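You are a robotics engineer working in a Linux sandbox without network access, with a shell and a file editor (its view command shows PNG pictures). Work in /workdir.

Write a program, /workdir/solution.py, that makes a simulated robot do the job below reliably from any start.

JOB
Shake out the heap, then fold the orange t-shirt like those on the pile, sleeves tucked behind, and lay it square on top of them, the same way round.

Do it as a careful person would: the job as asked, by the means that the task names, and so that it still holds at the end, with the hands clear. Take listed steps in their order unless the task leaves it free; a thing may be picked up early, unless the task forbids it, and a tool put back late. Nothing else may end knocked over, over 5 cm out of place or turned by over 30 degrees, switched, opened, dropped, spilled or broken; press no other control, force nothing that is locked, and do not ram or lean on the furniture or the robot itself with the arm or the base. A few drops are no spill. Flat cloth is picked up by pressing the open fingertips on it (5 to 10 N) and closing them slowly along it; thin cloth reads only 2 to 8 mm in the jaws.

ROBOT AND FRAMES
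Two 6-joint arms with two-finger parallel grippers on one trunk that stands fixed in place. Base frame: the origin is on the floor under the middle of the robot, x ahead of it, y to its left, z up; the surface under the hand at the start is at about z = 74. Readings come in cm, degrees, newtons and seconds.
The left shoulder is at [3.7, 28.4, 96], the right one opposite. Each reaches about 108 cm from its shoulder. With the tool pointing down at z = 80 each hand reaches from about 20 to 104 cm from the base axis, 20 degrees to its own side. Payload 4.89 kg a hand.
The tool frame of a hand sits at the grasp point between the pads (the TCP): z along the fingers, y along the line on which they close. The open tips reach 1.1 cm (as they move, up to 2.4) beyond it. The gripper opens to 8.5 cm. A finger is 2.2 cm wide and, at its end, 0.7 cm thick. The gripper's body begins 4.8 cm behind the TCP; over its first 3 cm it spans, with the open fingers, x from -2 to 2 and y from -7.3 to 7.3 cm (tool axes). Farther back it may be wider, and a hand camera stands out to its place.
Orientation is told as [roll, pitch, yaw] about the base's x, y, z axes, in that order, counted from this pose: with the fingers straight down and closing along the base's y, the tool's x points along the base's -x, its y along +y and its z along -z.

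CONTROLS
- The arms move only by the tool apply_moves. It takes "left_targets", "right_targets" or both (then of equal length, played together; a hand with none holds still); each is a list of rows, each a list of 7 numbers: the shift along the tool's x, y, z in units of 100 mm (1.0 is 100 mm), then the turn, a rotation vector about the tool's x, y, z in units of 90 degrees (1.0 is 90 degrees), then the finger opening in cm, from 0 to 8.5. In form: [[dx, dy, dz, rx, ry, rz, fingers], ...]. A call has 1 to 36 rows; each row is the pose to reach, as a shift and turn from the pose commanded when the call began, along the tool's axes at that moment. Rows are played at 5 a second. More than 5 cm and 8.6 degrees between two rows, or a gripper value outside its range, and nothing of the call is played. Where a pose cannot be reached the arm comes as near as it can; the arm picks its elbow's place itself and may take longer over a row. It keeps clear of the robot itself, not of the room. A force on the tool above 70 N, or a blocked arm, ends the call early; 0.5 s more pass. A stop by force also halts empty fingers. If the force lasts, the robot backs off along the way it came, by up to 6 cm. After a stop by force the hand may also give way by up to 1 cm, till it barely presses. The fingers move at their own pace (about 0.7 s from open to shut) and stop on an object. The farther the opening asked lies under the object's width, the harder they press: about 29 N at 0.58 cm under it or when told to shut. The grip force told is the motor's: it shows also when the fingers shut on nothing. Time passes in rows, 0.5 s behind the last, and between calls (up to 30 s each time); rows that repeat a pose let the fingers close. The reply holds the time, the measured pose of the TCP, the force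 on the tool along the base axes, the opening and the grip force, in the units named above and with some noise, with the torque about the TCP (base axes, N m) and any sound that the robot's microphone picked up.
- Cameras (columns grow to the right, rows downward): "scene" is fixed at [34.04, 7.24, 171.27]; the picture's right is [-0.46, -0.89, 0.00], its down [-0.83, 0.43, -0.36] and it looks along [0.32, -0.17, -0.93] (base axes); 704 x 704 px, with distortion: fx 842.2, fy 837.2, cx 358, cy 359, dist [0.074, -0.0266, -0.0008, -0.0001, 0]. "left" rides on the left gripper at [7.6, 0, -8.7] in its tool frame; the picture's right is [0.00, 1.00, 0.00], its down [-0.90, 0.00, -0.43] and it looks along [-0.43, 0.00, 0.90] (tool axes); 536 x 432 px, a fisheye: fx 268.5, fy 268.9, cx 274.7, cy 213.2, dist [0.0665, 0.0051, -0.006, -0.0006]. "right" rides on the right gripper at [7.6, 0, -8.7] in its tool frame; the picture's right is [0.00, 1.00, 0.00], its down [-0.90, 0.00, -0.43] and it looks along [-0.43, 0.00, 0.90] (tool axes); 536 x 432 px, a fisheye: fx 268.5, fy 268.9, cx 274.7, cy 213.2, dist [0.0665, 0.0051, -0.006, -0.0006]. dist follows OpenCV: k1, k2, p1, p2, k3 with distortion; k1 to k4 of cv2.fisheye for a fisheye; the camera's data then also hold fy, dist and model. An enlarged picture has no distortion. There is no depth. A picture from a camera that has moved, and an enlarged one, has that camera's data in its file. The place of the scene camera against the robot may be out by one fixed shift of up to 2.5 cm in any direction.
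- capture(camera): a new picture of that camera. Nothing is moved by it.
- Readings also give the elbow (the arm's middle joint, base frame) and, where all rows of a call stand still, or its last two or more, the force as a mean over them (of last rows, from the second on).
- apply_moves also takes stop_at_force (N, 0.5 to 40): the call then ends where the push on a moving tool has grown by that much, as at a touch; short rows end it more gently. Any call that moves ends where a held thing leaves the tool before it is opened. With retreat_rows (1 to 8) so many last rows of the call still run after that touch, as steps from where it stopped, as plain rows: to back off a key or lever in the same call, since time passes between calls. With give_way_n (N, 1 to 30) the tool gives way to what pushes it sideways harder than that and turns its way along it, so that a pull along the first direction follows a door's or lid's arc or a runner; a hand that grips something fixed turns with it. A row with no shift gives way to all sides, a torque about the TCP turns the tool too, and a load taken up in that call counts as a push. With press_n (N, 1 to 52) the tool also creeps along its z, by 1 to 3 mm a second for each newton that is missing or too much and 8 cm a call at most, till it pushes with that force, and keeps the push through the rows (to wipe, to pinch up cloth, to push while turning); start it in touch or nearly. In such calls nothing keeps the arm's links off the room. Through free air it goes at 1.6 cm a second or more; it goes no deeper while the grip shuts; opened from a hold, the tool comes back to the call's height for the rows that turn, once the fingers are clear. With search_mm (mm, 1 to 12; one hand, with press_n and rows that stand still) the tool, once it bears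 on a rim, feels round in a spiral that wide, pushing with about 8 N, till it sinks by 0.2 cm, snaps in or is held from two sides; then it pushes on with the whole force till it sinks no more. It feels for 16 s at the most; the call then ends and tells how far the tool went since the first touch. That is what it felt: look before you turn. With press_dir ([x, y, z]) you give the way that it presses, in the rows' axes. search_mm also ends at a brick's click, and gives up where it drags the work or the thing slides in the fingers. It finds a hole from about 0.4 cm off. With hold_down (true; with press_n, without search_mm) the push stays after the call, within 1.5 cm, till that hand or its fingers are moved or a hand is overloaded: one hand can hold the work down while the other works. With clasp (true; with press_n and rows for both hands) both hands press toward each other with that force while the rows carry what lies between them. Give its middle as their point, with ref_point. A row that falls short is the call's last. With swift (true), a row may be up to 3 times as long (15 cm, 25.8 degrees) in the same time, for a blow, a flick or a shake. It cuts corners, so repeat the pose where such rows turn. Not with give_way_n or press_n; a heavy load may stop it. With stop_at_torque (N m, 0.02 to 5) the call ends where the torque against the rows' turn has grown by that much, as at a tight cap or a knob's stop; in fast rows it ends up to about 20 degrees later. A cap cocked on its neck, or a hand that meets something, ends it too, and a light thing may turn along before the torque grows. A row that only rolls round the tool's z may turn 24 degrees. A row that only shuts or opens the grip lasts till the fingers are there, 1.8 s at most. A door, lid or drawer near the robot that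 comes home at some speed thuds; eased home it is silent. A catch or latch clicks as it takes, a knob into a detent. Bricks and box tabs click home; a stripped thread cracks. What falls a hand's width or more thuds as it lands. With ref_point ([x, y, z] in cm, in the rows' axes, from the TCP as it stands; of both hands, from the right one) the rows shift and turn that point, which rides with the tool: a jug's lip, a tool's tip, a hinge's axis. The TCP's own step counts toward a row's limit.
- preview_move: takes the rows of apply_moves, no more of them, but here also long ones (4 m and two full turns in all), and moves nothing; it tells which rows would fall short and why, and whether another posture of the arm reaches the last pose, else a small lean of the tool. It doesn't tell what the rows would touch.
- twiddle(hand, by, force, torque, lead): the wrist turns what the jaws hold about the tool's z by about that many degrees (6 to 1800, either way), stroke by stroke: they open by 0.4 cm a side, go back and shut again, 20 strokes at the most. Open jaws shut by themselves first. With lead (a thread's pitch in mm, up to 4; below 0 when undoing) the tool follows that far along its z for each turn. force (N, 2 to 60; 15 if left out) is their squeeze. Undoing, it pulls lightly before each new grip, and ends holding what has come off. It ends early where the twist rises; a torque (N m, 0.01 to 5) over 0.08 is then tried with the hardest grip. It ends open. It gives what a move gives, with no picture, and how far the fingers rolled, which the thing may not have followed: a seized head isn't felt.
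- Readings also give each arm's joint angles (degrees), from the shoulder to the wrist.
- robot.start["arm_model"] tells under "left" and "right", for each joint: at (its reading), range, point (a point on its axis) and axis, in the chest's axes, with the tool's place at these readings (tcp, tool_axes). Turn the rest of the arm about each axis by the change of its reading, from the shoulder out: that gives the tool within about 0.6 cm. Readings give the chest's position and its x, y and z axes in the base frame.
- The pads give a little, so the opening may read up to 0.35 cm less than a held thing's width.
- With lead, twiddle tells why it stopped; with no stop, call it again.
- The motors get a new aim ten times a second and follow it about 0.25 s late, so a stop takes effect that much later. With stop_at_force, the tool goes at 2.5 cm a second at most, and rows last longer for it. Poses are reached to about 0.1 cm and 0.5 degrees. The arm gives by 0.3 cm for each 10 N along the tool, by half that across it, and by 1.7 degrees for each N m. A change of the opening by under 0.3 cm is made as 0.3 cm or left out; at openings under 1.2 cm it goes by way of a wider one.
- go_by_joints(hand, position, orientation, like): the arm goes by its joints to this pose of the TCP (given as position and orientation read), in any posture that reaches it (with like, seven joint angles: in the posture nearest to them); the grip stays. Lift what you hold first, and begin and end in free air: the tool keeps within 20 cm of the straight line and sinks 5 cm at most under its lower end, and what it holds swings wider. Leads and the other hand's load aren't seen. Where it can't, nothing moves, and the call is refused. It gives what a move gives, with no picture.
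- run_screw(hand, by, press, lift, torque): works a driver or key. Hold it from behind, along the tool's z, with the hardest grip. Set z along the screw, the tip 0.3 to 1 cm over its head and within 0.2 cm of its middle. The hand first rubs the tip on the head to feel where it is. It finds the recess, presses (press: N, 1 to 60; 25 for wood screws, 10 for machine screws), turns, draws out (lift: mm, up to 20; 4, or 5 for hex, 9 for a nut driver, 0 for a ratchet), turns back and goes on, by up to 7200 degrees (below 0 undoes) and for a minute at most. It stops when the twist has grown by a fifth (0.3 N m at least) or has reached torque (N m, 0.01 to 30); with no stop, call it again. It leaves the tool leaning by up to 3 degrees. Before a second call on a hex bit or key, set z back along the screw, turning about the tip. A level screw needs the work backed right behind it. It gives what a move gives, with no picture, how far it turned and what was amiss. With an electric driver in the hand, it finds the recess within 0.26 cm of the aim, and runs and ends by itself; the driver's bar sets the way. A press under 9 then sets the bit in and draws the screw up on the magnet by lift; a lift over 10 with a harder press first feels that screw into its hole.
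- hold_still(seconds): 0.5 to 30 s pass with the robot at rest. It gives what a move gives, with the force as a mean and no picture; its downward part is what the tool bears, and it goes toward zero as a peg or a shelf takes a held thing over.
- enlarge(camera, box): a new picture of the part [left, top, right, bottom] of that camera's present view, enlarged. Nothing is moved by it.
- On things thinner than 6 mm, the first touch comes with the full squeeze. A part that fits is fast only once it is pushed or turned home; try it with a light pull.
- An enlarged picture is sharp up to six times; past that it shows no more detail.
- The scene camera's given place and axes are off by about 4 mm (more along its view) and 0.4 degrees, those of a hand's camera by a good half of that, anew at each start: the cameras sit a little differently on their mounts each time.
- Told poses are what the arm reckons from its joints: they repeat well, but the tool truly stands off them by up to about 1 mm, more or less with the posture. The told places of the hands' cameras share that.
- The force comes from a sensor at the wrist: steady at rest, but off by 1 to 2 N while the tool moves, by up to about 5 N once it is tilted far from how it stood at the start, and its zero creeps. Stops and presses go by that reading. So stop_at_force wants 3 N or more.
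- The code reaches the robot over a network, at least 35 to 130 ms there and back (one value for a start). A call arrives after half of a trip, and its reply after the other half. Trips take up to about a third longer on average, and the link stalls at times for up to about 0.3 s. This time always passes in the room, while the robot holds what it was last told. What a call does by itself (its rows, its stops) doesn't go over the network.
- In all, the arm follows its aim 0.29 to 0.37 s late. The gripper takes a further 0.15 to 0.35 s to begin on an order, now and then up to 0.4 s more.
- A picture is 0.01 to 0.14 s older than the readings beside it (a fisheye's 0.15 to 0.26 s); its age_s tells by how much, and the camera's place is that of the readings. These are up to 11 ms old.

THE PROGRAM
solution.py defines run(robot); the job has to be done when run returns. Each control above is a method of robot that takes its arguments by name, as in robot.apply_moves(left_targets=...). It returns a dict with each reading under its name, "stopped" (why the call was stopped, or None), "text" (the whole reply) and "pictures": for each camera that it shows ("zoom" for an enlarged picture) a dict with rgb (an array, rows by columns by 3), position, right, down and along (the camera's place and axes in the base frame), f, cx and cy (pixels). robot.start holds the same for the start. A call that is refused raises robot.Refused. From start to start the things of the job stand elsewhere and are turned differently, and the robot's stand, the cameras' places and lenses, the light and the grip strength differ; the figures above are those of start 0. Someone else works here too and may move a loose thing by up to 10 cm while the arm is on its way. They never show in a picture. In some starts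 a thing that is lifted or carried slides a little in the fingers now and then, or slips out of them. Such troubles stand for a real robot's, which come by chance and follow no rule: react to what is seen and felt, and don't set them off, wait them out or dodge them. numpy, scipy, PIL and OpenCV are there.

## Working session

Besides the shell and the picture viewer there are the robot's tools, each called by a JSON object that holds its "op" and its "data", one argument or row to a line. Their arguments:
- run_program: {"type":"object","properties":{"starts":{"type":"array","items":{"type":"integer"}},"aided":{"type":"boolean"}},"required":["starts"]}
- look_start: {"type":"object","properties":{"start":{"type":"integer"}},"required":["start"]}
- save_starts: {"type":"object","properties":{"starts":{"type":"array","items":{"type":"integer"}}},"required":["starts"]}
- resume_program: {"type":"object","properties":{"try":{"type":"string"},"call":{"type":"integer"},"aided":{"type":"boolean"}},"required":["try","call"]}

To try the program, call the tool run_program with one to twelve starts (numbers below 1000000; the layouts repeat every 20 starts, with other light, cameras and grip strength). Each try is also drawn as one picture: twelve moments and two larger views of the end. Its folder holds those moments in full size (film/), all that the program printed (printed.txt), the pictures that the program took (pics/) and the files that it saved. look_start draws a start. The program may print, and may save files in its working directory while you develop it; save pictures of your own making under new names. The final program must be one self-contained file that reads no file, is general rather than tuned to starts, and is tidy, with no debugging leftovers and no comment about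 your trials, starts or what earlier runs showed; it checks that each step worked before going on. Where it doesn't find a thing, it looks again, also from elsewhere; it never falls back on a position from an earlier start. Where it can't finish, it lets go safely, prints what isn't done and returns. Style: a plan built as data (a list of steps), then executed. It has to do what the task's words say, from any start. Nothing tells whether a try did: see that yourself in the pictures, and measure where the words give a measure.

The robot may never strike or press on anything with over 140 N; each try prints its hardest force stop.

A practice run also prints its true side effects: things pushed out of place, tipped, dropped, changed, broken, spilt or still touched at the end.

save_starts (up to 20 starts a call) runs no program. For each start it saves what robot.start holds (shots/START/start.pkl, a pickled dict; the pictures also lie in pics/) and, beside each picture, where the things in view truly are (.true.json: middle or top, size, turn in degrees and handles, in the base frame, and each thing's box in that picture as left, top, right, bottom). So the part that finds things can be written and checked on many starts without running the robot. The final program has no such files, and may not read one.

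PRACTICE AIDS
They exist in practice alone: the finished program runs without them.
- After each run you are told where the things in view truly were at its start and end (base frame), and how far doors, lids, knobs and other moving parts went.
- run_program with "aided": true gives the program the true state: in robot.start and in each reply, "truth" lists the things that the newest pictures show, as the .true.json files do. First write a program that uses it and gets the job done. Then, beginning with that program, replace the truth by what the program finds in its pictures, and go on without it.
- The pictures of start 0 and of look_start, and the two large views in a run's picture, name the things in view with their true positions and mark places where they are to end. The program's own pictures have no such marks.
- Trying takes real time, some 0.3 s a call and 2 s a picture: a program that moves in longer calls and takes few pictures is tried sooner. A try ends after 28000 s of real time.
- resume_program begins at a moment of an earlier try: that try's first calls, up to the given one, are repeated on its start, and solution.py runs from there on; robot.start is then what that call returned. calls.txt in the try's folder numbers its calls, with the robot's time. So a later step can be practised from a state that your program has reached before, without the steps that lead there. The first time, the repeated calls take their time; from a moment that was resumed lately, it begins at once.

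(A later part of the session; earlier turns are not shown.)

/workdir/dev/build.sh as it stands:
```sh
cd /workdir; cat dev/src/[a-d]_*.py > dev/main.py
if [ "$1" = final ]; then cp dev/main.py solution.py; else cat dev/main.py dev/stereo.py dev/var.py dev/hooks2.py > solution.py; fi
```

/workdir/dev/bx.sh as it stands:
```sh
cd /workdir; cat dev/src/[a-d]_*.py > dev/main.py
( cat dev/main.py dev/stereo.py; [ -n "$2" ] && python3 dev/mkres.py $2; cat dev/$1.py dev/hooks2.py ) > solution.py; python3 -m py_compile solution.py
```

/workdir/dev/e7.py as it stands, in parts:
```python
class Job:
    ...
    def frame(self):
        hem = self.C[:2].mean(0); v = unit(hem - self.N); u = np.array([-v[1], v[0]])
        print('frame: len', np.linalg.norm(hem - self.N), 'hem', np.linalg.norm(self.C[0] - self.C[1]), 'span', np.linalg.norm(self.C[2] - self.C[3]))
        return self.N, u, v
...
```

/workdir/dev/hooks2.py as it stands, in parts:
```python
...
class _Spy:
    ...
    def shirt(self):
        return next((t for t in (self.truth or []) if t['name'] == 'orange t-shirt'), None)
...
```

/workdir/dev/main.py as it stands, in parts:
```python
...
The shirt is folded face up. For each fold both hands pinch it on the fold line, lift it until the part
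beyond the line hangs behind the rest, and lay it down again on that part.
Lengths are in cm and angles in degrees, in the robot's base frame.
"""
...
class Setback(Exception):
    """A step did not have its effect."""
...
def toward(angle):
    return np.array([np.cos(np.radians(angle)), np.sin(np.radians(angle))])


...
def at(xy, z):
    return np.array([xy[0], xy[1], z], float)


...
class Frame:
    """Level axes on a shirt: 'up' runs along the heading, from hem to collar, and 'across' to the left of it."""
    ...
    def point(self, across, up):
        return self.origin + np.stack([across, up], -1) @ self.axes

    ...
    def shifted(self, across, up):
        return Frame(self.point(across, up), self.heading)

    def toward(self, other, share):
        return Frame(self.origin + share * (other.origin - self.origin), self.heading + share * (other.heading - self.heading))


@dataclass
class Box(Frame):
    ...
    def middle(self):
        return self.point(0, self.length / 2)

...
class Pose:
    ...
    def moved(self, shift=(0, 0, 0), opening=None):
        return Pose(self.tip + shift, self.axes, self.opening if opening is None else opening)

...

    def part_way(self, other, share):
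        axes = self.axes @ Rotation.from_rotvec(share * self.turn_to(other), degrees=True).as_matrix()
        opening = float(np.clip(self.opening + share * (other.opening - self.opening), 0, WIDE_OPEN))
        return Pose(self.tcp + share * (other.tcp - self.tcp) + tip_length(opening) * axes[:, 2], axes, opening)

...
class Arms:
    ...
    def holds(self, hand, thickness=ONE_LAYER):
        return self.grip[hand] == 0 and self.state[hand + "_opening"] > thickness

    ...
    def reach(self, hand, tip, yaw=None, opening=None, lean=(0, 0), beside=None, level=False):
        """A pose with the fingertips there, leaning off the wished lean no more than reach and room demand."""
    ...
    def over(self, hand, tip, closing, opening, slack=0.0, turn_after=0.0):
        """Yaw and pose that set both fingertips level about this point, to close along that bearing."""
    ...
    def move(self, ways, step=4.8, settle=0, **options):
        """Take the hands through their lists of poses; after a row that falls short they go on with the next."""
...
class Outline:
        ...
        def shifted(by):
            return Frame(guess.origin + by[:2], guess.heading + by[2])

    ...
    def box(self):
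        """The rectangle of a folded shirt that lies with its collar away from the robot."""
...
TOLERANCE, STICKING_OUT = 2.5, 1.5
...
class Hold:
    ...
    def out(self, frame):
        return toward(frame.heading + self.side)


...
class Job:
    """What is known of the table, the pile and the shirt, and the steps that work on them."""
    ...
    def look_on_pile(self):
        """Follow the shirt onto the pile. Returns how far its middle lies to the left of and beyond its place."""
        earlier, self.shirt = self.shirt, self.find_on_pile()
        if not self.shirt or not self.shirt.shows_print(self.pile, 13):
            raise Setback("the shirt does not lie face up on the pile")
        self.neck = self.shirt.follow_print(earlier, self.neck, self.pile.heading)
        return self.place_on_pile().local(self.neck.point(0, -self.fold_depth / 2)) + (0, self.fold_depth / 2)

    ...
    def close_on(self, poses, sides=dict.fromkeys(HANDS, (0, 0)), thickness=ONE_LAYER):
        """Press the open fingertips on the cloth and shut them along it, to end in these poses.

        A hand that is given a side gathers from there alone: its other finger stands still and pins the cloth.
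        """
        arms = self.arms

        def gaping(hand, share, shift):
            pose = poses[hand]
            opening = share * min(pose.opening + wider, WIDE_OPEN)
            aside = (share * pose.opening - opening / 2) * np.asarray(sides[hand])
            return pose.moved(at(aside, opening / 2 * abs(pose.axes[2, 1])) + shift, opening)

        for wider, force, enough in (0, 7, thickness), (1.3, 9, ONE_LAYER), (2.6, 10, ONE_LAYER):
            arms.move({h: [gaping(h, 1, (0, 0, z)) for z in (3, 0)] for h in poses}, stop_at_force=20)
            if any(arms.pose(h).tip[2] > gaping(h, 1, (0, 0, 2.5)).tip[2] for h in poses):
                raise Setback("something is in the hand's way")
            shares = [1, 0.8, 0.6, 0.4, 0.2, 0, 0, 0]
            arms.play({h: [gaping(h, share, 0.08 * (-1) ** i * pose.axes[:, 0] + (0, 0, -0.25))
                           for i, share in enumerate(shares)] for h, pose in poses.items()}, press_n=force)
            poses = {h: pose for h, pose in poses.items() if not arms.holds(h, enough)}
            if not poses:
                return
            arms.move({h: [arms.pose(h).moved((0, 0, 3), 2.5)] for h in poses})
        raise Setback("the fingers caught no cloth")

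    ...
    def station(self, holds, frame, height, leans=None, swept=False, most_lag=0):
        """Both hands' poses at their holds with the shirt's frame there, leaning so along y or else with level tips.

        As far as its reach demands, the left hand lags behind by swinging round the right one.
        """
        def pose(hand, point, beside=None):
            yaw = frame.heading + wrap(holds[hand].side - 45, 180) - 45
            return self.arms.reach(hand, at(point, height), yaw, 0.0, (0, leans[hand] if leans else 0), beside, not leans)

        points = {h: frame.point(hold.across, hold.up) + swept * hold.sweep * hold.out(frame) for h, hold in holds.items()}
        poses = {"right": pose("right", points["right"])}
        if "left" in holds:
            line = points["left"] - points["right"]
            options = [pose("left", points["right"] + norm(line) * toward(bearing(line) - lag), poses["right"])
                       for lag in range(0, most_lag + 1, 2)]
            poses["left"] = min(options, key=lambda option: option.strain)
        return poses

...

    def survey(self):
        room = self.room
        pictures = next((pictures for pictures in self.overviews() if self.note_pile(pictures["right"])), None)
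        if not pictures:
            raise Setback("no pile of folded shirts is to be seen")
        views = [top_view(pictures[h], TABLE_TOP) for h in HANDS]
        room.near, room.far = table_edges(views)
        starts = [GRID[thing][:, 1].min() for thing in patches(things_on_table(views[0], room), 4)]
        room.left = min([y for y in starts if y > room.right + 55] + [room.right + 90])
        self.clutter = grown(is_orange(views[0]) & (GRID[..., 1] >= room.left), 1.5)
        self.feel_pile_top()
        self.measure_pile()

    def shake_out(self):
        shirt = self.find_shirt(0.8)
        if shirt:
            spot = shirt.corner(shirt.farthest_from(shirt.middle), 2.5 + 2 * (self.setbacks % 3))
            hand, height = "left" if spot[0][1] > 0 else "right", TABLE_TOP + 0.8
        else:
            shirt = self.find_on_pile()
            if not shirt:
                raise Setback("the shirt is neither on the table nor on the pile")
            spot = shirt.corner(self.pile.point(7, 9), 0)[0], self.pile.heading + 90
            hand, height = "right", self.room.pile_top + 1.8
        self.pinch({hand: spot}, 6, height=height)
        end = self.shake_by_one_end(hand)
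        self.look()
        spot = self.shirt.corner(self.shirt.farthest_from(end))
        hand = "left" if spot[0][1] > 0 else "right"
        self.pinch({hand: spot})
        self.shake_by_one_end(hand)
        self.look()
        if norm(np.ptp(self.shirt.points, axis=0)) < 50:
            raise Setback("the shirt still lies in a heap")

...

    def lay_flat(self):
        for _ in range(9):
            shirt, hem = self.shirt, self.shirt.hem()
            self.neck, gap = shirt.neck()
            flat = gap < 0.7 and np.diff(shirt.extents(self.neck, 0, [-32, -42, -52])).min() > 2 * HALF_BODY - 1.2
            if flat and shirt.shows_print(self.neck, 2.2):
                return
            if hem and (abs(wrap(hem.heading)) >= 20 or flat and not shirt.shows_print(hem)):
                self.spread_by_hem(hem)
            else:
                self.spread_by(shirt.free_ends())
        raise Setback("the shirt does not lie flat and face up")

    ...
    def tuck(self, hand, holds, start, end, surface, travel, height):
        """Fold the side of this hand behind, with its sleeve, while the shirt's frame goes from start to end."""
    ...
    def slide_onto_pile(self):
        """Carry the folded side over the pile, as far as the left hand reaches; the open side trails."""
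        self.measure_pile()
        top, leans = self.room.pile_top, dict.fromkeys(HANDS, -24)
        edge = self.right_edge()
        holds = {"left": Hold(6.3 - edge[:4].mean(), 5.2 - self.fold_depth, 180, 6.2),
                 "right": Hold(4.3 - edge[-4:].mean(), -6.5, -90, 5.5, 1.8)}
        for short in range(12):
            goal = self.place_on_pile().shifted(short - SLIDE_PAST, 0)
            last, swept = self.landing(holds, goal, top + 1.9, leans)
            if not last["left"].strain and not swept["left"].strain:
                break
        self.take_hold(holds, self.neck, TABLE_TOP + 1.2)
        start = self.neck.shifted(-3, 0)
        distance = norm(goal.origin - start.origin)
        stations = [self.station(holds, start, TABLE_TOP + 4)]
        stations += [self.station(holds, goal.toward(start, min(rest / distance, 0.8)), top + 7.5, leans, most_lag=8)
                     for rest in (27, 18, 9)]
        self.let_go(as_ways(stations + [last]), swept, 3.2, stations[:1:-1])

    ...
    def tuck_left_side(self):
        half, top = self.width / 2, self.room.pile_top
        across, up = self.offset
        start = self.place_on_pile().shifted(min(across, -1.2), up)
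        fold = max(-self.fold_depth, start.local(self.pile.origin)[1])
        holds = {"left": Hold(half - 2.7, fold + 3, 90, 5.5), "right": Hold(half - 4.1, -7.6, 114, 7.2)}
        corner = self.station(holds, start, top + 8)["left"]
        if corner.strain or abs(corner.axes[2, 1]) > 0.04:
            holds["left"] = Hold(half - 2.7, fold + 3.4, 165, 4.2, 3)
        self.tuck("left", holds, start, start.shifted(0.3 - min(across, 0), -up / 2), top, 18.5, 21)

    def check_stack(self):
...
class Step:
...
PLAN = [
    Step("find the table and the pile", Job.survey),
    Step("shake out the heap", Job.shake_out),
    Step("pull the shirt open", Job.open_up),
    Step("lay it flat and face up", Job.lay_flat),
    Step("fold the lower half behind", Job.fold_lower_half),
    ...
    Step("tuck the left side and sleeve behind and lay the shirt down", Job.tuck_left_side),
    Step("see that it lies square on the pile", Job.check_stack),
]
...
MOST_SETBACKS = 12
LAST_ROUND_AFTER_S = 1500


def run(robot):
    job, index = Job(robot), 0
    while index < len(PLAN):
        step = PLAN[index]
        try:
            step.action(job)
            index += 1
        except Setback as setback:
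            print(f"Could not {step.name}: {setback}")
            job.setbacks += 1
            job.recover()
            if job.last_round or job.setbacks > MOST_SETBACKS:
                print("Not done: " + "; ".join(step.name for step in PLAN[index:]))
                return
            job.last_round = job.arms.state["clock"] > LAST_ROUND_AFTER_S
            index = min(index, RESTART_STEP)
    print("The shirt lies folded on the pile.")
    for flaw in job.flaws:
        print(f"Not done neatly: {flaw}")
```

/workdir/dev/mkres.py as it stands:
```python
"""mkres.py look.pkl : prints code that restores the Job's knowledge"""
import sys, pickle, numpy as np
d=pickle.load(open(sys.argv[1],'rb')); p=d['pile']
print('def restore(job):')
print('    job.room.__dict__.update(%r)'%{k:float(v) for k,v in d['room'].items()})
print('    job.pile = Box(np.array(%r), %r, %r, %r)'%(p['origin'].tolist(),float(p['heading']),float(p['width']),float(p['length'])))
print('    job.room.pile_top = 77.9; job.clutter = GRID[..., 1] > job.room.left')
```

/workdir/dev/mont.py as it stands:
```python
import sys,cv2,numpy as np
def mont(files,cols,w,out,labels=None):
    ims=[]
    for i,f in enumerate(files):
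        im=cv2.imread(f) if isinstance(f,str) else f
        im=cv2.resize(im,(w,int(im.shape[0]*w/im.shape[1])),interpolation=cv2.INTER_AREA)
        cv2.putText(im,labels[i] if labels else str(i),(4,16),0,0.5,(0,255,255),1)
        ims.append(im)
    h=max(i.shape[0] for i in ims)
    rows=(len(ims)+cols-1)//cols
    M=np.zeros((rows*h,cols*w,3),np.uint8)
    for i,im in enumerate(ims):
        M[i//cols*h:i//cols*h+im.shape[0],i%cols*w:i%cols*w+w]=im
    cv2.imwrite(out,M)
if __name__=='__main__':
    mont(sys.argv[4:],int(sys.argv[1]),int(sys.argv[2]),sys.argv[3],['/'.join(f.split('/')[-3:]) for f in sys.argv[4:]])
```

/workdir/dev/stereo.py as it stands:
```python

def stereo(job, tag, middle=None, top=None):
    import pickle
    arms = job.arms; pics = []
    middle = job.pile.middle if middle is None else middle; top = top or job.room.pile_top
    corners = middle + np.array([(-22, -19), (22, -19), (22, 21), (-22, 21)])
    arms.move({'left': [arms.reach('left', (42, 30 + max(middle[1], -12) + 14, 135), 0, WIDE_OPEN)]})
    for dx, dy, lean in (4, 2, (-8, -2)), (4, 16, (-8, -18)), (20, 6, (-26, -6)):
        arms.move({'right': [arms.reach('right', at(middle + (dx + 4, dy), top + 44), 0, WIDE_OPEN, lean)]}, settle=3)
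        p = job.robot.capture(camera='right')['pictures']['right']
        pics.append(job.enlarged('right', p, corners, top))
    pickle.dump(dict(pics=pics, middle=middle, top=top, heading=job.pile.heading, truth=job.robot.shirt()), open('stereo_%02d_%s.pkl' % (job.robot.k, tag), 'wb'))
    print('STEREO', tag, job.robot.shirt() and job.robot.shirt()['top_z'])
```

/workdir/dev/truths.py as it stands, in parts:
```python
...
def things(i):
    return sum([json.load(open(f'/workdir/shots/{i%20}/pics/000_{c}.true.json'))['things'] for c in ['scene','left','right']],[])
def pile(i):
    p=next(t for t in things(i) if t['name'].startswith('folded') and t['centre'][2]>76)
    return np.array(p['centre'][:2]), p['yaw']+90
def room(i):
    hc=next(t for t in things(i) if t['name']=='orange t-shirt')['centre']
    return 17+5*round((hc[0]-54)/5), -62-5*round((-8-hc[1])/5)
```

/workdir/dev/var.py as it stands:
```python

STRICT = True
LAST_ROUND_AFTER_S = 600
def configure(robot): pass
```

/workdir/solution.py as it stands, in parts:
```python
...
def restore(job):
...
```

{"op": "resume_program", "data": {
  "try": "041_start150",
  "call": 128,
  "aided": true
}}

```text
start 150: the program ran to its end; ended at 418 s after 60 calls; force stops 0; side effects: none; picture: runs/042_start150/film.png
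truly, at the start (base frame, cm): orange t-shirt middle [54.8, -8.8, 79.4], its own corners (two of the hem, then the upper outer ends) [[63.0, -12.8, 74.2], [60.5, -11.0, 74.2], [63.6, -4.0, 76.6], [62.5, -4.7, 74.1]], the middle of its top edge [51.8, -7.8, 82.7], 10% lying open; folded orange t-shirt middle [44.0, -40.5, 76.9], turned -87.0 degrees; folded orange t-shirt middle [45.5, -39.8, 74.9], turned -90.0 degrees
truly, at the end (base frame, cm): orange t-shirt middle [42.9, -41.7, 79.2], its own corners (two of the hem, then the upper outer ends) [[53.5, -41.4, 78.5], [53.8, -45.9, 78.5], [49.3, -34.0, 78.1], [47.1, -40.0, 79.2]], the middle of its top edge [61.1, -40.6, 78.1], 27% lying open
```

```bash
cd /workdir; grep -E "PAT|STEREO|Could" runs/042_start150/printed.txt; timeout 500 python3 /tmp/w/st.py 2 800 'runs/042*/stereo*'
```

```text
STEREO a 83.7
PAT 0 4 height 1.50
PAT 0 -1 height 1.29
PAT 0 9 height 1.02
STEREO b 82.4
PAT 8 -13 height 1.02
PAT -8 -13 height 1.21
PAT 8 -5 height 0.97
PAT -8 -5 height 1.59
PAT 0 -6 height 1.24
PAT 8 3 height 0.94
PAT -8 3 height 1.70
STEREO c 82.2
042_150 a true top 5.8 p5/50/95/max [1.8 3.1 5.  6.6] sd 1.04
042_150 b true top 4.5 p5/50/95/max [1.7 2.9 4.2 7.8] sd 0.94
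042_150 c true top 4.3 p5/50/95/max [1.4 2.6 3.8 6.7] sd 0.81
```

View /tmp/w/a.png

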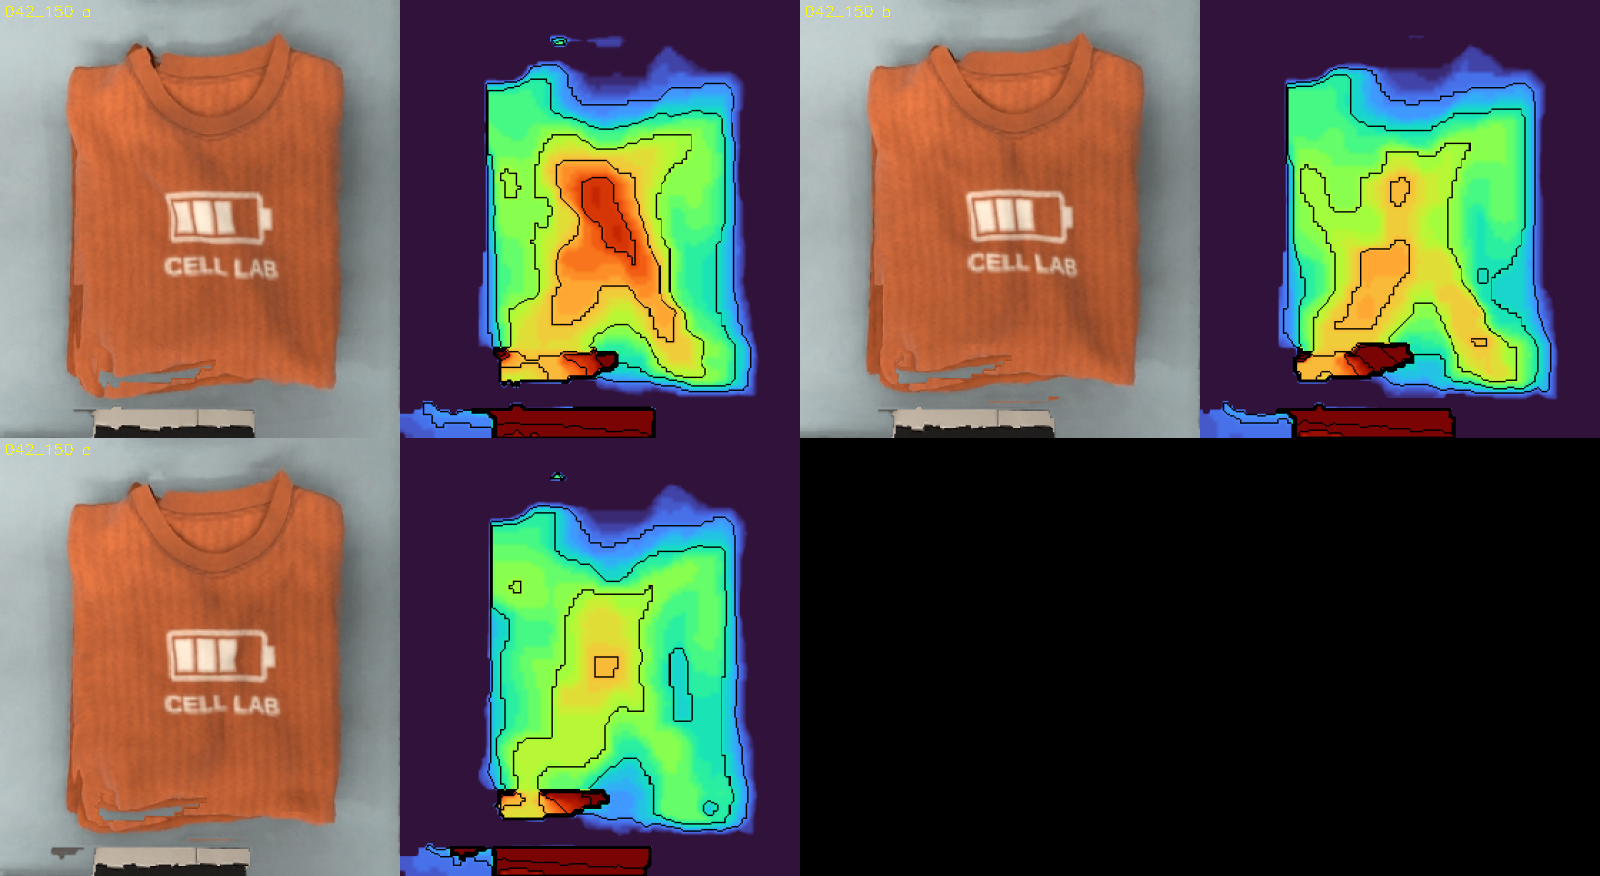

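```bash
cd /workdir; grep -E "stop_at_force" runs/042_start150/printed.txt | head -4 | cut -c1-260; cat > dev/x8.py <<'E'
STRICT = False
def configure(robot): pass
def pat(job, spots, opening=4.0, depth=1.3):
    arms, top = job.arms, job.room.pile_top
    fr = Frame(job.pile.middle, job.pile.heading)
    way = []
    for a, u in spots:
        low = arms.over('right', at(fr.point(a, u), top + depth), fr.heading + 90, opening)[1]
        way += [low.moved((0, 0, z)) for z in (4.7, 1.2, 0, 0, 0, 4.7, 4.7)]
    arms.move({'right': [way[0].moved((0, 0, 6))] + way})
def resumed(job):
    restore(job)
    grid = [(a, u) for a in (-8.5, 8.5, 0) for u in (-14, -8.5, -3, 2.5, 8)]
    pat(job, grid)
    job.robot.k += 1; stereo(job, 'a')
    pat(job, [(0, u) for u in (-11, -5.5, 0, 5.5)], 7.5)
    pat(job, [(0, u) for u in (-5.5, 0, 5.5)], 1.5)
    job.robot.k += 1; stereo(job, 'b')
    pat(job, grid, 4, 0.9)
    job.robot.k += 1; stereo(job, 'c')
PLAN[:] = [Step('resume', resumed)]
MOST_SETBACKS = 0
E
sh dev/bx.sh x8 runs/041_start150/look11_final.pkl
```

```text
   #12 rows 8 t 340.5 +3.8 real 15 R [48.0, -40.4, 81.6] [-4, 0, 0] o4.00 F[0.2, 0.2, 3.9] {'stop_at_force': 10} stopped in row 8 (right hand): the force on the tool changed by as much as was asked; the 
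   #15 rows 8 t 346.6 +3.9 real 16 R [42.9, -40.8, 81.4] [0, 0, 0] o4.00 F[-1.0, 1.0, 5.9] {'stop_at_force': 10} stopped in row 8 (right hand): the force on the tool changed by as much as was asked; the 
   #18 rows 8 t 353.1 +4.0 real 13 R [52.9, -40.2, 81.1] [-4, 0, 0] o4.00 F[-0.6, 0.2, 5.2] {'stop_at_force': 10} stopped in row 8 (right hand): the force on the tool changed by as much as was asked; the 
   #31 rows 8 t 369.4 +4.0 real 18 R [30.8, -33.1, 81.1] [0, 0, 0] o3.80 F[-1.3, 0.6, 6.3] {'stop_at_force': 10} stopped in row 8 (right hand): the force on the tool changed by as much as was asked; the 
```

{"op": "resume_program", "data": {
  "try": "041_start150",
  "call": 128,
  "aided": true
}}

```text
start 150: the program ran to its end; ended at 436 s after 43 calls; force stops 0; side effects: none; picture: runs/043_start150/film.png
truly, at the start (base frame, cm): orange t-shirt middle [54.8, -8.8, 79.4], its own corners (two of the hem, then the upper outer ends) [[63.0, -12.8, 74.2], [60.5, -11.0, 74.2], [63.6, -4.0, 76.6], [62.5, -4.7, 74.1]], the middle of its top edge [51.8, -7.8, 82.7], 10% lying open; folded orange t-shirt middle [44.0, -40.5, 76.9], turned -87.0 degrees; folded orange t-shirt middle [45.5, -39.8, 74.9], turned -90.0 degrees
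truly, at the end (base frame, cm): orange t-shirt middle [42.8, -41.5, 79.1], its own corners (two of the hem, then the upper outer ends) [[53.4, -41.4, 78.6], [53.9, -45.9, 78.5], [49.3, -34.0, 78.1], [46.7, -39.8, 79.2]], the middle of its top edge [61.1, -40.6, 78.1], 27% lying open
```

```bash
cd /workdir; grep -E "rows (3[0-9]|2[0-9])|STEREO|Could" runs/043_start150/printed.txt | cut -c1-200; timeout 500 python3 /tmp/w/st.py 2 800 'runs/043*/stereo*'
```

```text
   #1 rows 36 t 334.3 +8.0 real 29 R [44.8, -48.1, 85.6] [0, 40, 38] o4.00 F[-0.9, 1.5, 0.6]  
   #2 rows 36 t 342.2 +7.9 real 23 R [30.1, -32.6, 81.4] [0, 12, 2] o4.00 F[0.2, 1.2, 2.9]  
   #3 rows 36 t 350.1 +7.9 real 35 R [51.6, -31.9, 86.0] [0, 0, 2] o4.00 F[0.3, 0.7, -0.3]  
   #4 rows 36 t 358.2 +8.1 real 33 R [48.5, -40.5, 86.0] [0, -16, 2] o4.00 F[0.5, 0.0, 0.5]  
STEREO a 82.2
   #16 rows 36 t 377.1 +8.1 real 23 R [49.0, -40.5, 85.3] [0, -16, 2] o7.45 F[-0.2, -0.7, 0.4]  
   #18 rows 27 t 385.1 +6.1 real 24 R [48.8, -40.5, 86.2] [0, -16, 2] o1.52 F[-0.3, 0.0, -0.2]  
STEREO b 82.0
   #29 rows 36 t 401.7 +8.1 real 24 R [44.9, -48.2, 85.2] [0, 40, 38] o3.95 F[-0.5, 1.7, 1.3]  
   #30 rows 36 t 409.6 +7.9 real 23 R [30.1, -32.6, 81.2] [0, 12, 2] o4.05 F[-0.2, 0.9, 7.6]  
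   #31 rows 36 t 417.5 +7.9 real 42 R [51.6, -32.0, 85.4] [0, 0, 2] o3.95 F[0.2, 0.8, 0.4]  
   #32 rows 36 t 425.6 +8.1 real 39 R [48.6, -40.4, 85.5] [0, -16, 2] o3.95 F[0.0, 0.3, 0.4]  
STEREO c 82.0
043_150 a true top 4.3 p5/50/95/max [1.3 2.5 4.  7.4] sd 0.98
043_150 b true top 4.1 p5/50/95/max [1.3 2.5 3.7 6.4] sd 0.85
043_150 c true top 4.1 p5/50/95/max [1.2 2.4 3.6 7.1] sd 0.87
```

View /tmp/w/a.png

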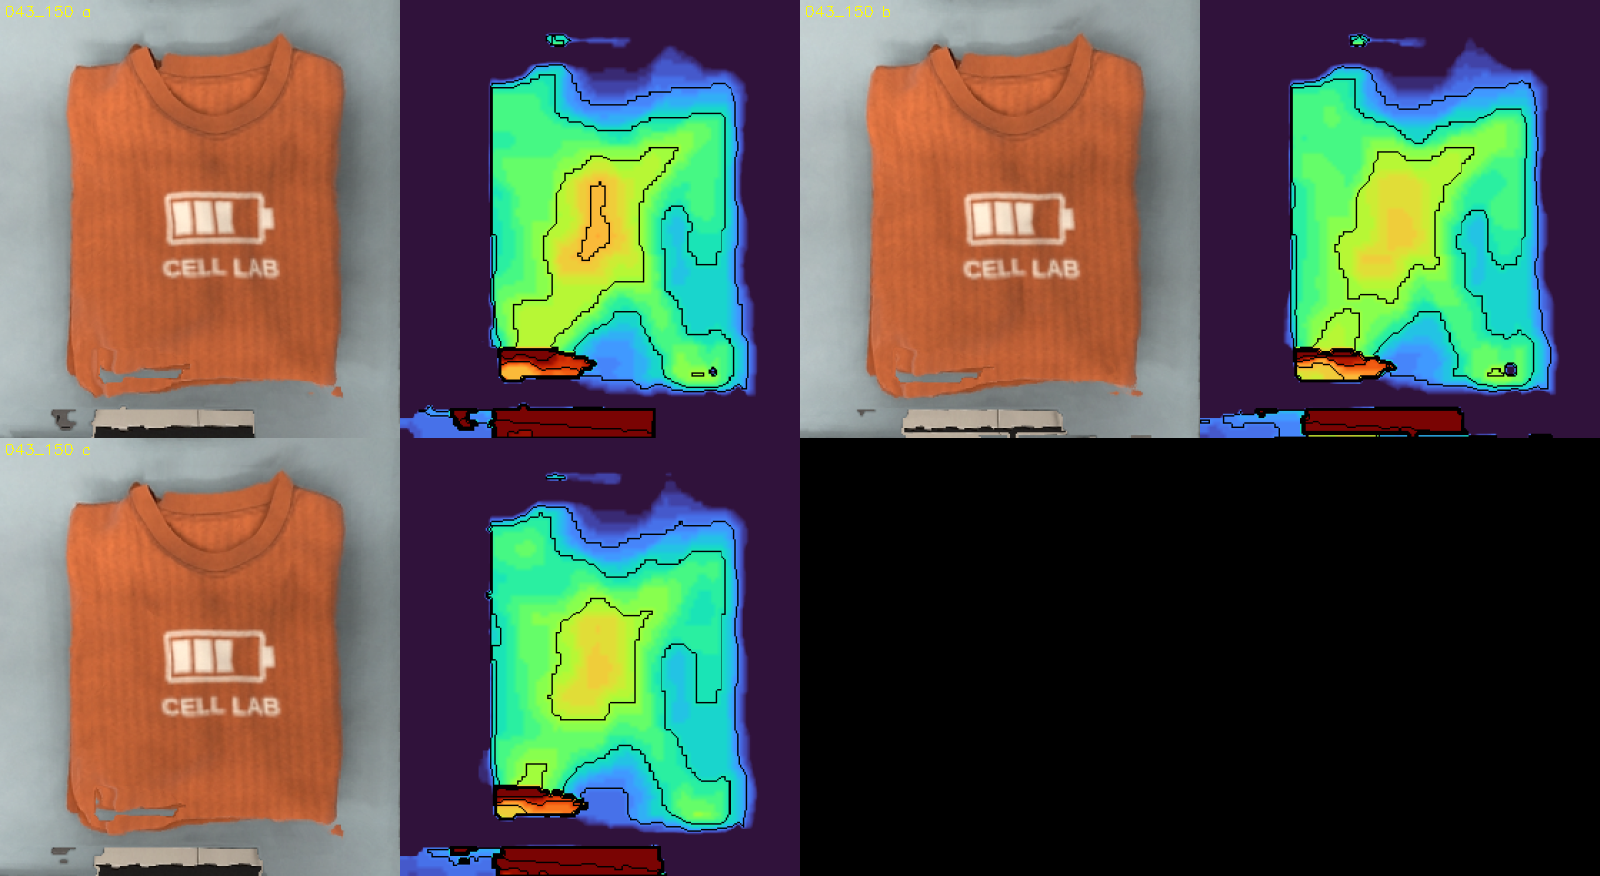

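```bash
cd /workdir; cp -r dev/src dev/src_v041; python3 - <<'E'
import sys; sys.path.insert(0,'/tmp/w')
def sub(f,*pairs):
    p='/workdir/dev/src/'+f; s=open(p).read()
    for a,b in pairs:
        assert s.count(a)==1,(f,a,s.count(a)); s=s.replace(a,b)
    open(p,'w').write(s)
sub('a_base.py',
("""beyond the line hangs behind the rest, and lay it down again on that part.
""","""beyond the line hangs behind the rest, and lay it down again on that part. Two pinches cannot carry the
finished packet without its folds opening, so the last side is tucked as the shirt is laid down on the pile.
"""),
("""        return Frame(self.origin + share * (other.origin - self.origin), self.heading + share * (other.heading - self.heading))
""","""        return Frame(self.origin + share * (other.origin - self.origin),
                     self.heading + share * (other.heading - self.heading))
"""),
("    def toward(self, other, share):","    def part_way(self, other, share):"))
sub('d_job.py',
("goal.toward(start, min(rest / distance, 0.8))","goal.part_way(start, min(rest / distance, 0.8))"),
("""        A hand that is given a side gathers from there alone: its other finger stands still and pins the cloth.
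""","""        A hand that is given a side gathers from there alone: its other finger stands still and pins the cloth.
        A hand that catches too little tries again, wider and harder.
"""),
("""        self.tuck("left", holds, start, start.shifted(0.3 - min(across, 0), -up / 2), top, 18.5, 21)
""","""        self.tuck("left", holds, start, start.shifted(0.6 - min(across, 0), -up / 2), top, 18.5, 21)
        self.look_on_pile()
        if self.shirt.box().width > self.width + 2 * TOLERANCE:
            raise Setback("the left side has not gone behind")

    def pat_flat(self):
        \"\"\"Press the air out of the folds with the open fingertips: along both sides, then over the middle.\"\"\"
        pile, way = self.pile, []
        spots = [(across, up) for across in (-0.3, 0.3) for up in (0.11, 0.27, 0.43, 0.59)]
        spots += [(across, up) for across in (0.11, -0.11, 0) for up in (0.66, 0.51, 0.36)]
        for across, up in spots:
            tip = at(pile.point(across * pile.width, up * pile.length), self.room.pile_top + 1.2)
            pressed = self.arms.reach("right", tip, pile.heading, 4.0, level=True)
            way += [pressed.moved((0, 0, height)) for height in (5.8, 1.2, 0, 0, 0, 5.8)]
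        self.arms.move({"right": [way[0].moved((0, 0, 6))] + way})
"""),
("""    Step("see that it lies square""","""    Step("pat it flat", Job.pat_flat),
    Step("see that it lies square"""),
("LAST_ROUND_AFTER_S = 1500","LAST_ROUND_AFTER_S = 2000"),
("""        points = {h: frame.point(hold.across, hold.up) + swept * hold.sweep * hold.out(frame) for h, hold in holds.items()}
""","""        points = {h: frame.point(hold.across, hold.up) + swept * hold.sweep * hold.out(frame)
                  for h, hold in holds.items()}
"""),
("""            return self.arms.reach(hand, at(point, height), yaw, 0.0, (0, leans[hand] if leans else 0), beside, not leans)
""","""            lean = (0, leans[hand] if leans else 0)
            return self.arms.reach(hand, at(point, height), yaw, 0.0, lean, beside, not leans)
"""),
("""    def survey(self):
""","""    def survey(self):
        \"\"\"Find the pile, the table's edges and the free stretch between the pile and the other things.\"\"\"
"""),
("""    def shake_out(self):
""","""    def shake_out(self):
        \"\"\"Shake the shirt by one end, wherever it lies, and then by the end that hung lowest.\"\"\"
"""),
("""    def lay_flat(self):
""","""    def lay_flat(self):
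        \"\"\"Hang the shirt from the best two points in view until it lies flat, face up and collar away.\"\"\"
"""),
("""def run(robot):
""","""def run(robot):
    \"\"\"Work through the plan; after a setback the shirt is laid down and shaken out anew.\"\"\"
"""),
)
E
sh dev/build.sh; awk 'length>120{print FILENAME":"FNR": "length}' dev/src/*.py; python3 -m pyflakes dev/main.py 2>&1 | head; cat /tmp/w/fk.sh; timeout 550 bash /tmp/w/fk.sh 3 19 7 5 | cut -c1-220 | tail -50
```

```text
python3.13: No module named pyflakes
for s in "$@"; do ( timeout 250 python3 /tmp/w/t.py $s 2>&1 | sed 's/F\[0.0, 0.0, 0.0\]//g; s/np.float64//g' | grep -v "^ *$" > /tmp/w/fk$s.txt ) & 
if (( ++n % 2 == 0 )); then wait; fi; done; wait
for s in "$@"; do echo == $s; grep -E '!!|Could|Error|FLAW|folded on|Not done' /tmp/w/fk$s.txt | cut -c1-270 | head -12; done
== 3
FLAW the fold is not at the pile's length
Could not fold the lower half behind: the fold is not at the pile's length
IndexError: list index out of range
== 19
FLAW the fold is not at the pile's length
Could not fold the lower half behind: the fold is not at the pile's length
IndexError: list index out of range
== 7
FLAW the fold is not at the pile's length
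Could not fold the lower half behind: the fold is not at the pile's length
IndexError: list index out of range
== 5
FLAW the fold is not at the pile's length
Could not fold the lower half behind: the fold is not at the pile's length
IndexError: list index out of range
```

```bash
cd /workdir; cat /tmp/w/t.py; sed -n 1,200p dev/fake.py | cut -c1-200
```

```text
import sys,os; sys.path[:0]=['/workdir','/workdir/dev']; os.makedirs('/tmp/w/f',exist_ok=True); os.chdir('/tmp/w/f')
import solution as S, numpy as np, cv2, truths, pickle, glob
from fake import Fake
st=int(sys.argv[1]); first=int(sys.argv[2]) if len(sys.argv)>2 else 0
near,wall=truths.room(st); pc,ph=truths.pile(st)
def shape(o,a,L=65,W=30,pr=True):
    half=np.array([(0,0),(7.2,-1.3),(8.5,.2),(14,2.6),(20.5,5.6),(28,10),(28.7,28),(23.4,27),(23.4,65)]); half=np.minimum(half,(W,L)); T=np.r_[half,half[::-1]*[-1,1]]
    fr=S.Frame(np.array(o,float),a); m=np.zeros(S.GRID.shape[:2],np.uint8)
    def fill(T,v): cv2.fillPoly(m,[((fr.point(T[:,0],-T[:,1])-S.GRID[0,0])/S.CELL)[:,::-1].astype(np.int32)],v)
    fill(T,1)
    if pr: fill(np.array([(-5,14),(5,14),(5,20),(-5,20)]),0)
    return S.Outline(m>0, np.where(m[...,None]>0,np.uint8([200,90,40]),np.uint8([190,190,200])))
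def real(k):
    f=glob.glob(f'/workdir/runs/005_start{st}/look0{k}*') or glob.glob(f'/workdir/runs/005_start0/look0{k}*')
    d=pickle.load(open(f[0],'rb')); r=d['room']
    z=(S.GRID[...,1]>r['right'])&((S.GRID[...,1]<r['left']-1)|(S.GRID[...,0]<r['near']+25))
    return S.Outline(S.patches(S.is_orange(S.top_view(d['pics']['zoom'],74.4))&z,10)[0], S.top_view(d["pics"]["zoom"],74.4))
cnt={}
def find_shirt(self,th):
    next(self.overviews()); s=self.robot.step; k=cnt[s]=cnt.get(s,0)+1; y=self.lane(31)
    if s=='shakeout': return real(k)
    if s=='openup': return real(4) if k==1 else shape((near+66,y),0,pr=False)
    if s=='layflat': return [shape((near+66,y),0,pr=False),shape((near+34,-61),-90),shape((near+66,y),0)][k-1+(cnt['openup']>1 or st==5)]
    if s=='foldlowerhalf': return shape((72,y),0,36.3)
    return shape((72,y),0,36.3,13.2)
S.Job.find_shirt=find_shirt
def note(self,p):
    self.pile=S.Box(pc-17.9*S.toward(ph),ph-2,28,35.5); self.room.right=self.pile.corners[:,1].max()+2; self.room.wall=self.pile.corners[:,1].min()-2; return True
S.Job.note_pile=note; S.surface_height=lambda *a:77.9; S.table_edges=lambda v:(near+.7,near+80.5)
S.things_on_table=lambda v,r:(S.GRID[...,1]>wall+117)
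S.Job.enlarged=lambda *a:None
def onpile(self):
    k=cnt['p']=cnt.get('p',0)+1
    self.view_pile(); f=self.place_on_pile().shifted(4 if k==1 and st in (4,16,19) else -1.5,0); self.stack=shape(f.origin+1.3*f.axes[1]*0,f.heading,36.3,14); return self.stack
S.Job.find_on_pile=onpile
_feel=S.Job.feel_pile_top
def feel(self): _feel(self); self.room.pile_top=77.9
S.Job.feel_pile_top=feel
if first: del S.PLAN[1:first]
S.run(Fake(st))
"""Kinematic stand-in for the robot, to catch crashes and check clearances before a real try."""
import numpy as np, pickle, json, sys
from scipy.spatial.transform import Rotation as Rot
sys.path.insert(0,'/workdir/dev')
from kin import K, DOWN
def segdist(a,b,c,d):
    s=np.linspace(0,1,12)[:,None]; A=a+s*(b-a); B=c+s*(d-c)
    return np.linalg.norm(A[:,None]-B[None],axis=-1).min()
def caps(h,q):
    p,R,P,A=K[h].fk(q); n=(P[1]-P[0])/np.linalg.norm(P[1]-P[0]); W=p-24.2*R[:,2]
    e=P[2]+n*13.1
    return [('sh',P[0],P[1]+2*n,6.5),('upper',P[1],e,5.5),('elb',P[2],e+2*n,6.2),('fore',P[2],P[3],4.7),('w1',P[3],P[4],4.2),('w2',P[4]+(P[4]-W)*.2,W,4.2),('w3',W-2*R[:,2],p-8*R[:,2],4.2),
      ('body',p+R@[0,-5,-5.5],p+R@[0,5,-5.5],2.3),('fing',p-4*R[:,2],p+1*R[:,2],1.4),('cam',p+R@[4,0,-10],p+R@[8,0,-10],2.5)]
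class Fake:
    class Refused(Exception): pass
    def __init__(s,i,wall=None):
        s.start=pickle.load(open(f'/workdir/shots/{i}/start.pkl','rb'))
        s.start['truth']=sum([json.load(open(f'/workdir/shots/{i}/pics/000_{c}.true.json'))['things'] for c in ['scene','left','right']],[])
        hc=next(t for t in s.start['truth'] if t['name']=='orange t-shirt')['centre']
        s.near=17+5*round((hc[0]-54)/5); s.wall=-62-5*round((-8-hc[1])/5)
        s.st=dict(s.start); s.q={h:np.radians(s.start[h+'_joint angles'])[[0,1,3,4,5,6]] for h in K}
    def apply_moves(s,left_targets=None,right_targets=None,swift=False,**kw):
        T={h:t for h,t in [('left',left_targets),('right',right_targets)] if t}
        n=len(next(iter(T.values()))); assert 1<=n<=36 and all(len(t)==n for t in T.values())
        p0={h:np.array(s.st[h+'_position']) for h in K}; R0={h:Rot.from_euler('xyz',s.st[h+'_orientation'],degrees=True).as_matrix()@DOWN for h in K}
        s.st=dict(s.st); notes={}
        def note(k,v,txt):
            if k not in notes or v>notes[k][0]: notes[k]=(v,txt)
        if kw.get('stop_at_force',99)<10: n=max(1,n//3)
        for i in range(n):
            for h,t in T.items():
                r=np.array(t[i]); pr=np.array(t[i-1]) if i else np.zeros(7); m=3 if swift else 1
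                assert np.linalg.norm(r[:3]-pr[:3])<=0.5*m and 0<=r[6]<=8.5,(r,pr)
                assert np.degrees((Rot.from_rotvec(r[3:6]*np.pi/2)*Rot.from_rotvec(pr[3:6]*np.pi/2).inv()).magnitude())<=8.6*m
                p=p0[h]+R0[h]@r[:3]*10; R=R0[h]@Rot.from_rotvec(r[3:6]*np.pi/2).as_matrix()
                s.q[h],e,_=K[h].ik(p,R,s.q[h])
                if e>0.01: note('ik'+h,e,f'IK {h} r{i} {p.round()} err {e*30:.1f} q {np.degrees(s.q[h]).round()}')
                s.st[h+'_position']=p.tolist(); s.st[h+'_orientation']=Rot.from_matrix(R@DOWN).as_euler('xyz',degrees=True).tolist(); s.st[h+'_opening']=max(r[6],0.7)
            C={h:caps(h,s.q[h]) for h in K}
            for a in C['left']:
                for b in C['right']:
                    d=segdist(a[1],a[2],b[1],b[2])-a[3]-b[3]
                    if d<2: note('self',-d,f'ARMS r{i} {a[0]}-{b[0]} {d:.1f}')
            for h in K:
                for a in C[h][2:]:
                    d=min(min(a[1][1],a[2][1])-s.wall,s.near+80-max(a[1][0],a[2][0]))-a[3]
                    if d<1: note('wall',-d,f'WALL r{i} {h} {a[0]} {d:.1f}')
        s.st['clock']+=0.2*n+0.7; s.st['text']='\n'.join('!! '+v[1] for v in notes.values()); s.st['stopped']=None
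        return s.st
    def capture(s,camera): return dict(s.st,pictures=s.start['pictures'])
    def enlarge(s,camera,box): return dict(s.st,pictures={'zoom':s.start['pictures'][camera]})
    def hold_still(s,seconds): return s.st
```

```bash
cd /workdir; printf 'STRICT = False\ndef configure(robot): pass\n' > dev/var.py; sh dev/build.sh; timeout 570 bash /tmp/w/fk.sh 3 19 7 5 9 16 2 13 12 0 | cut -c1-240 | tail -70; for s in 19 7 9 5; do sed -n '/STEP pat/,/STEP see/p' /tmp/w/fk$s.txt | cut -c1-160; done
```

```text
== 3
FLAW the fold is not at the pile's length
   #113 rows 11 t 262.0 +2.9 real 0 L [44.2, -48.4, 100.9] [-32, -3, 2] o0.70  R [69.7, -49.5, 101.0] [-26, 11, 22] o0.70    !! ARMS r5 w3-w2 1.8
The shirt lies folded on the pile.
== 19
FLAW the fold is not at the pile's length
   #111 rows 3 t 260.8 +1.3 real 0 R [42.4, -69.0, 81.1] [0, 0, 0] o5.50  {'stop_at_force': 20}  !! WALL r1 right body 0.7
   #112 rows 8 t 263.1 +2.3 real 0 R [42.5, -66.3, 81.2] [0, 0, 0] o0.70  {'press_n': 7}  !! WALL r0 right body 0.7
   #114 rows 7 t 266.9 +2.1 real 0 R [42.0, -68.3, 91.7] [-32, 0, 0] o4.30    !! WALL r3 right body 0.9
   #125 rows 36 t 299.6 +7.9 real 0 R [43.9, -68.8, 87.1] [0, -4, 0] o4.00    !! WALL r35 right body 0.9
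   #126 rows 36 t 307.5 +7.9 real 0 R [46.9, -52.0, 87.1] [0, 0, 0] o4.00    !! WALL r0 right body 0.9
The shirt lies folded on the pile.
== 7
FLAW the fold is not at the pile's length
   #107 rows 12 t 249.5 +3.1 real 0 L [31.3, -40.1, 87.4] [1, -24, -94] o4.30  R [56.4, -43.5, 87.4] [-24, -1, -3] o4.30    !! WALL r3 right body -0.1
The shirt lies folded on the pile.
== 5
FLAW the fold is not at the pile's length
The shirt lies folded on the pile.
== 9
FLAW the fold is not at the pile's length
The shirt lies folded on the pile.
== 16
FLAW the fold is not at the pile's length
   #107 rows 13 t 251.7 +3.3 real 0 L [33.0, -45.6, 87.4] [2, -24, -95] o4.30  R [58.0, -49.4, 87.4] [-24, -2, -4] o4.30    !! ARMS r6 w2-sh 1.4
   #120 rows 11 t 280.8 +2.9 real 0 L [30.8, -62.3, 99.8] [32, -64, -131] o0.70  R [54.4, -69.8, 101.2] [-10, -5, 18] o0.70    !! WALL r8 right body 1.0
The shirt lies folded on the pile.
== 2
FLAW the fold is not at the pile's length
   #113 rows 11 t 262.4 +2.9 real 0 L [27.0, -50.7, 101.0] [3, -29, -113] o0.70  R [51.2, -55.4, 101.1] [-19, 6, 16] o0.70    !! ARMS r7 w2-w2 1.9
The shirt lies folded on the pile.
== 13
FLAW the fold is not at the pile's length
The shirt lies folded on the pile.
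== 12
FLAW the fold is not at the pile's length
   #111 rows 3 t 260.4 +1.3 real 0 L [33.1, -37.7, 80.7] [-1, 4, -10] o5.50  R [56.3, -42.6, 80.2] [0, 0, 14] o7.20  {'stop_at_force': 20}  !! ARMS r2 w3-w2 1.7
   #112 rows 8 t 262.7 +2.3 real 0 L [32.8, -40.4, 80.8] [-1, 4, -10] o0.70  R [57.3, -46.1, 80.8] [0, 0, 14] o0.70  {'press_n': 7}  !! ARMS r0 w3-w2 1.7
The shirt lies folded on the pile.
== 0
FLAW the fold is not at the pile's length
   #107 rows 12 t 248.5 +3.1 real 0 L [37.9, -36.2, 87.4] [0, -24, -90] o4.30  R [63.2, -38.2, 87.4] [-24, 0, 0] o4.30    !! WALL r3 right body 0.7
The shirt lies folded on the pile.
STEP pat it flat call 124 t 291.70000000000016
   #125 rows 36 t 299.6 +7.9 real 0 R [43.9, -68.8, 87.1] [0, -4, 0] o4.00    !! WALL r35 right body 0.9
   #126 rows 36 t 307.5 +7.9 real 0 R [46.9, -52.0, 87.1] [0, 0, 0] o4.00    !! WALL r0 right body 0.9
   #127 rows 36 t 315.4 +7.9 real 0 R [49.3, -63.5, 81.3] [0, 0, 0] o4.00    
   #128 rows 36 t 323.3 +7.9 real 0 R [44.0, -60.4, 87.1] [0, 0, 0] o4.00    
   #129 rows 8 t 325.6 +2.3 real 0 R [38.7, -60.4, 87.1] [0, 0, 0] o4.00    
STEP see that it lies square on the pile call 129 t 325.6000000000001
STEP pat it flat call 117 t 275.1000000000001
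   #118 rows 36 t 283.0 +7.9 real 0 R [40.6, -58.3, 87.1] [0, -4, -5] o4.00    
   #119 rows 36 t 290.9 +7.9 real 0 R [45.0, -41.8, 87.1] [0, 0, -5] o4.00    
   #120 rows 36 t 298.8 +7.9 real 0 R [46.5, -53.5, 81.3] [0, 0, -5] o4.00    
   #121 rows 36 t 306.7 +7.9 real 0 R [41.5, -49.9, 87.1] [0, 0, -5] o4.00    
   #122 rows 8 t 309.0 +2.3 real 0 R [36.2, -49.5, 87.1] [0, 0, -5] o4.00    
STEP see that it lies square on the pile call 122 t 309.0
STEP pat it flat call 117 t 274.50000000000017
   #118 rows 36 t 282.4 +7.9 real 0 R [40.5, -55.8, 87.0] [0, -14, -2] o4.00    
   #119 rows 36 t 290.3 +7.9 real 0 R [44.4, -39.1, 87.1] [0, 0, -2] o4.00    
   #120 rows 36 t 298.2 +7.9 real 0 R [46.5, -50.7, 81.3] [0, 0, -2] o4.00    
   #121 rows 36 t 306.1 +7.9 real 0 R [41.3, -47.4, 87.1] [0, 0, -2] o4.00    
   #122 rows 8 t 308.4 +2.3 real 0 R [36.1, -47.2, 87.1] [0, 4, -2] o4.00    
STEP see that it lies square on the pile call 122 t 308.4000000000001
STEP pat it flat call 106 t 245.40000000000012
   #107 rows 36 t 253.3 +7.9 real 0 R [49.6, -53.2, 87.1] [-5, -5, 13] o4.00    
   #108 rows 36 t 261.2 +7.9 real 0 R [48.8, -36.3, 87.1] [0, 0, 13] o4.00    
   #109 rows 36 t 269.1 +7.9 real 0 R [53.8, -47.0, 81.3] [0, 0, 13] o4.00    
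   #110 rows 36 t 277.0 +7.9 real 0 R [48.0, -45.2, 87.1] [0, 0, 13] o4.00    
   #111 rows 8 t 279.3 +2.3 real 0 R [42.8, -46.4, 87.1] [0, 0, 13] o4.00    
STEP see that it lies square on the pile call 111 t 279.30000000000007
```

```bash
cd /workdir; sh dev/build.sh final; python3 -m py_compile solution.py; grep -n -i "truth\|pickle\|open(\|imwrite" solution.py; wc -l solution.py
```

```text
1088 solution.py
```

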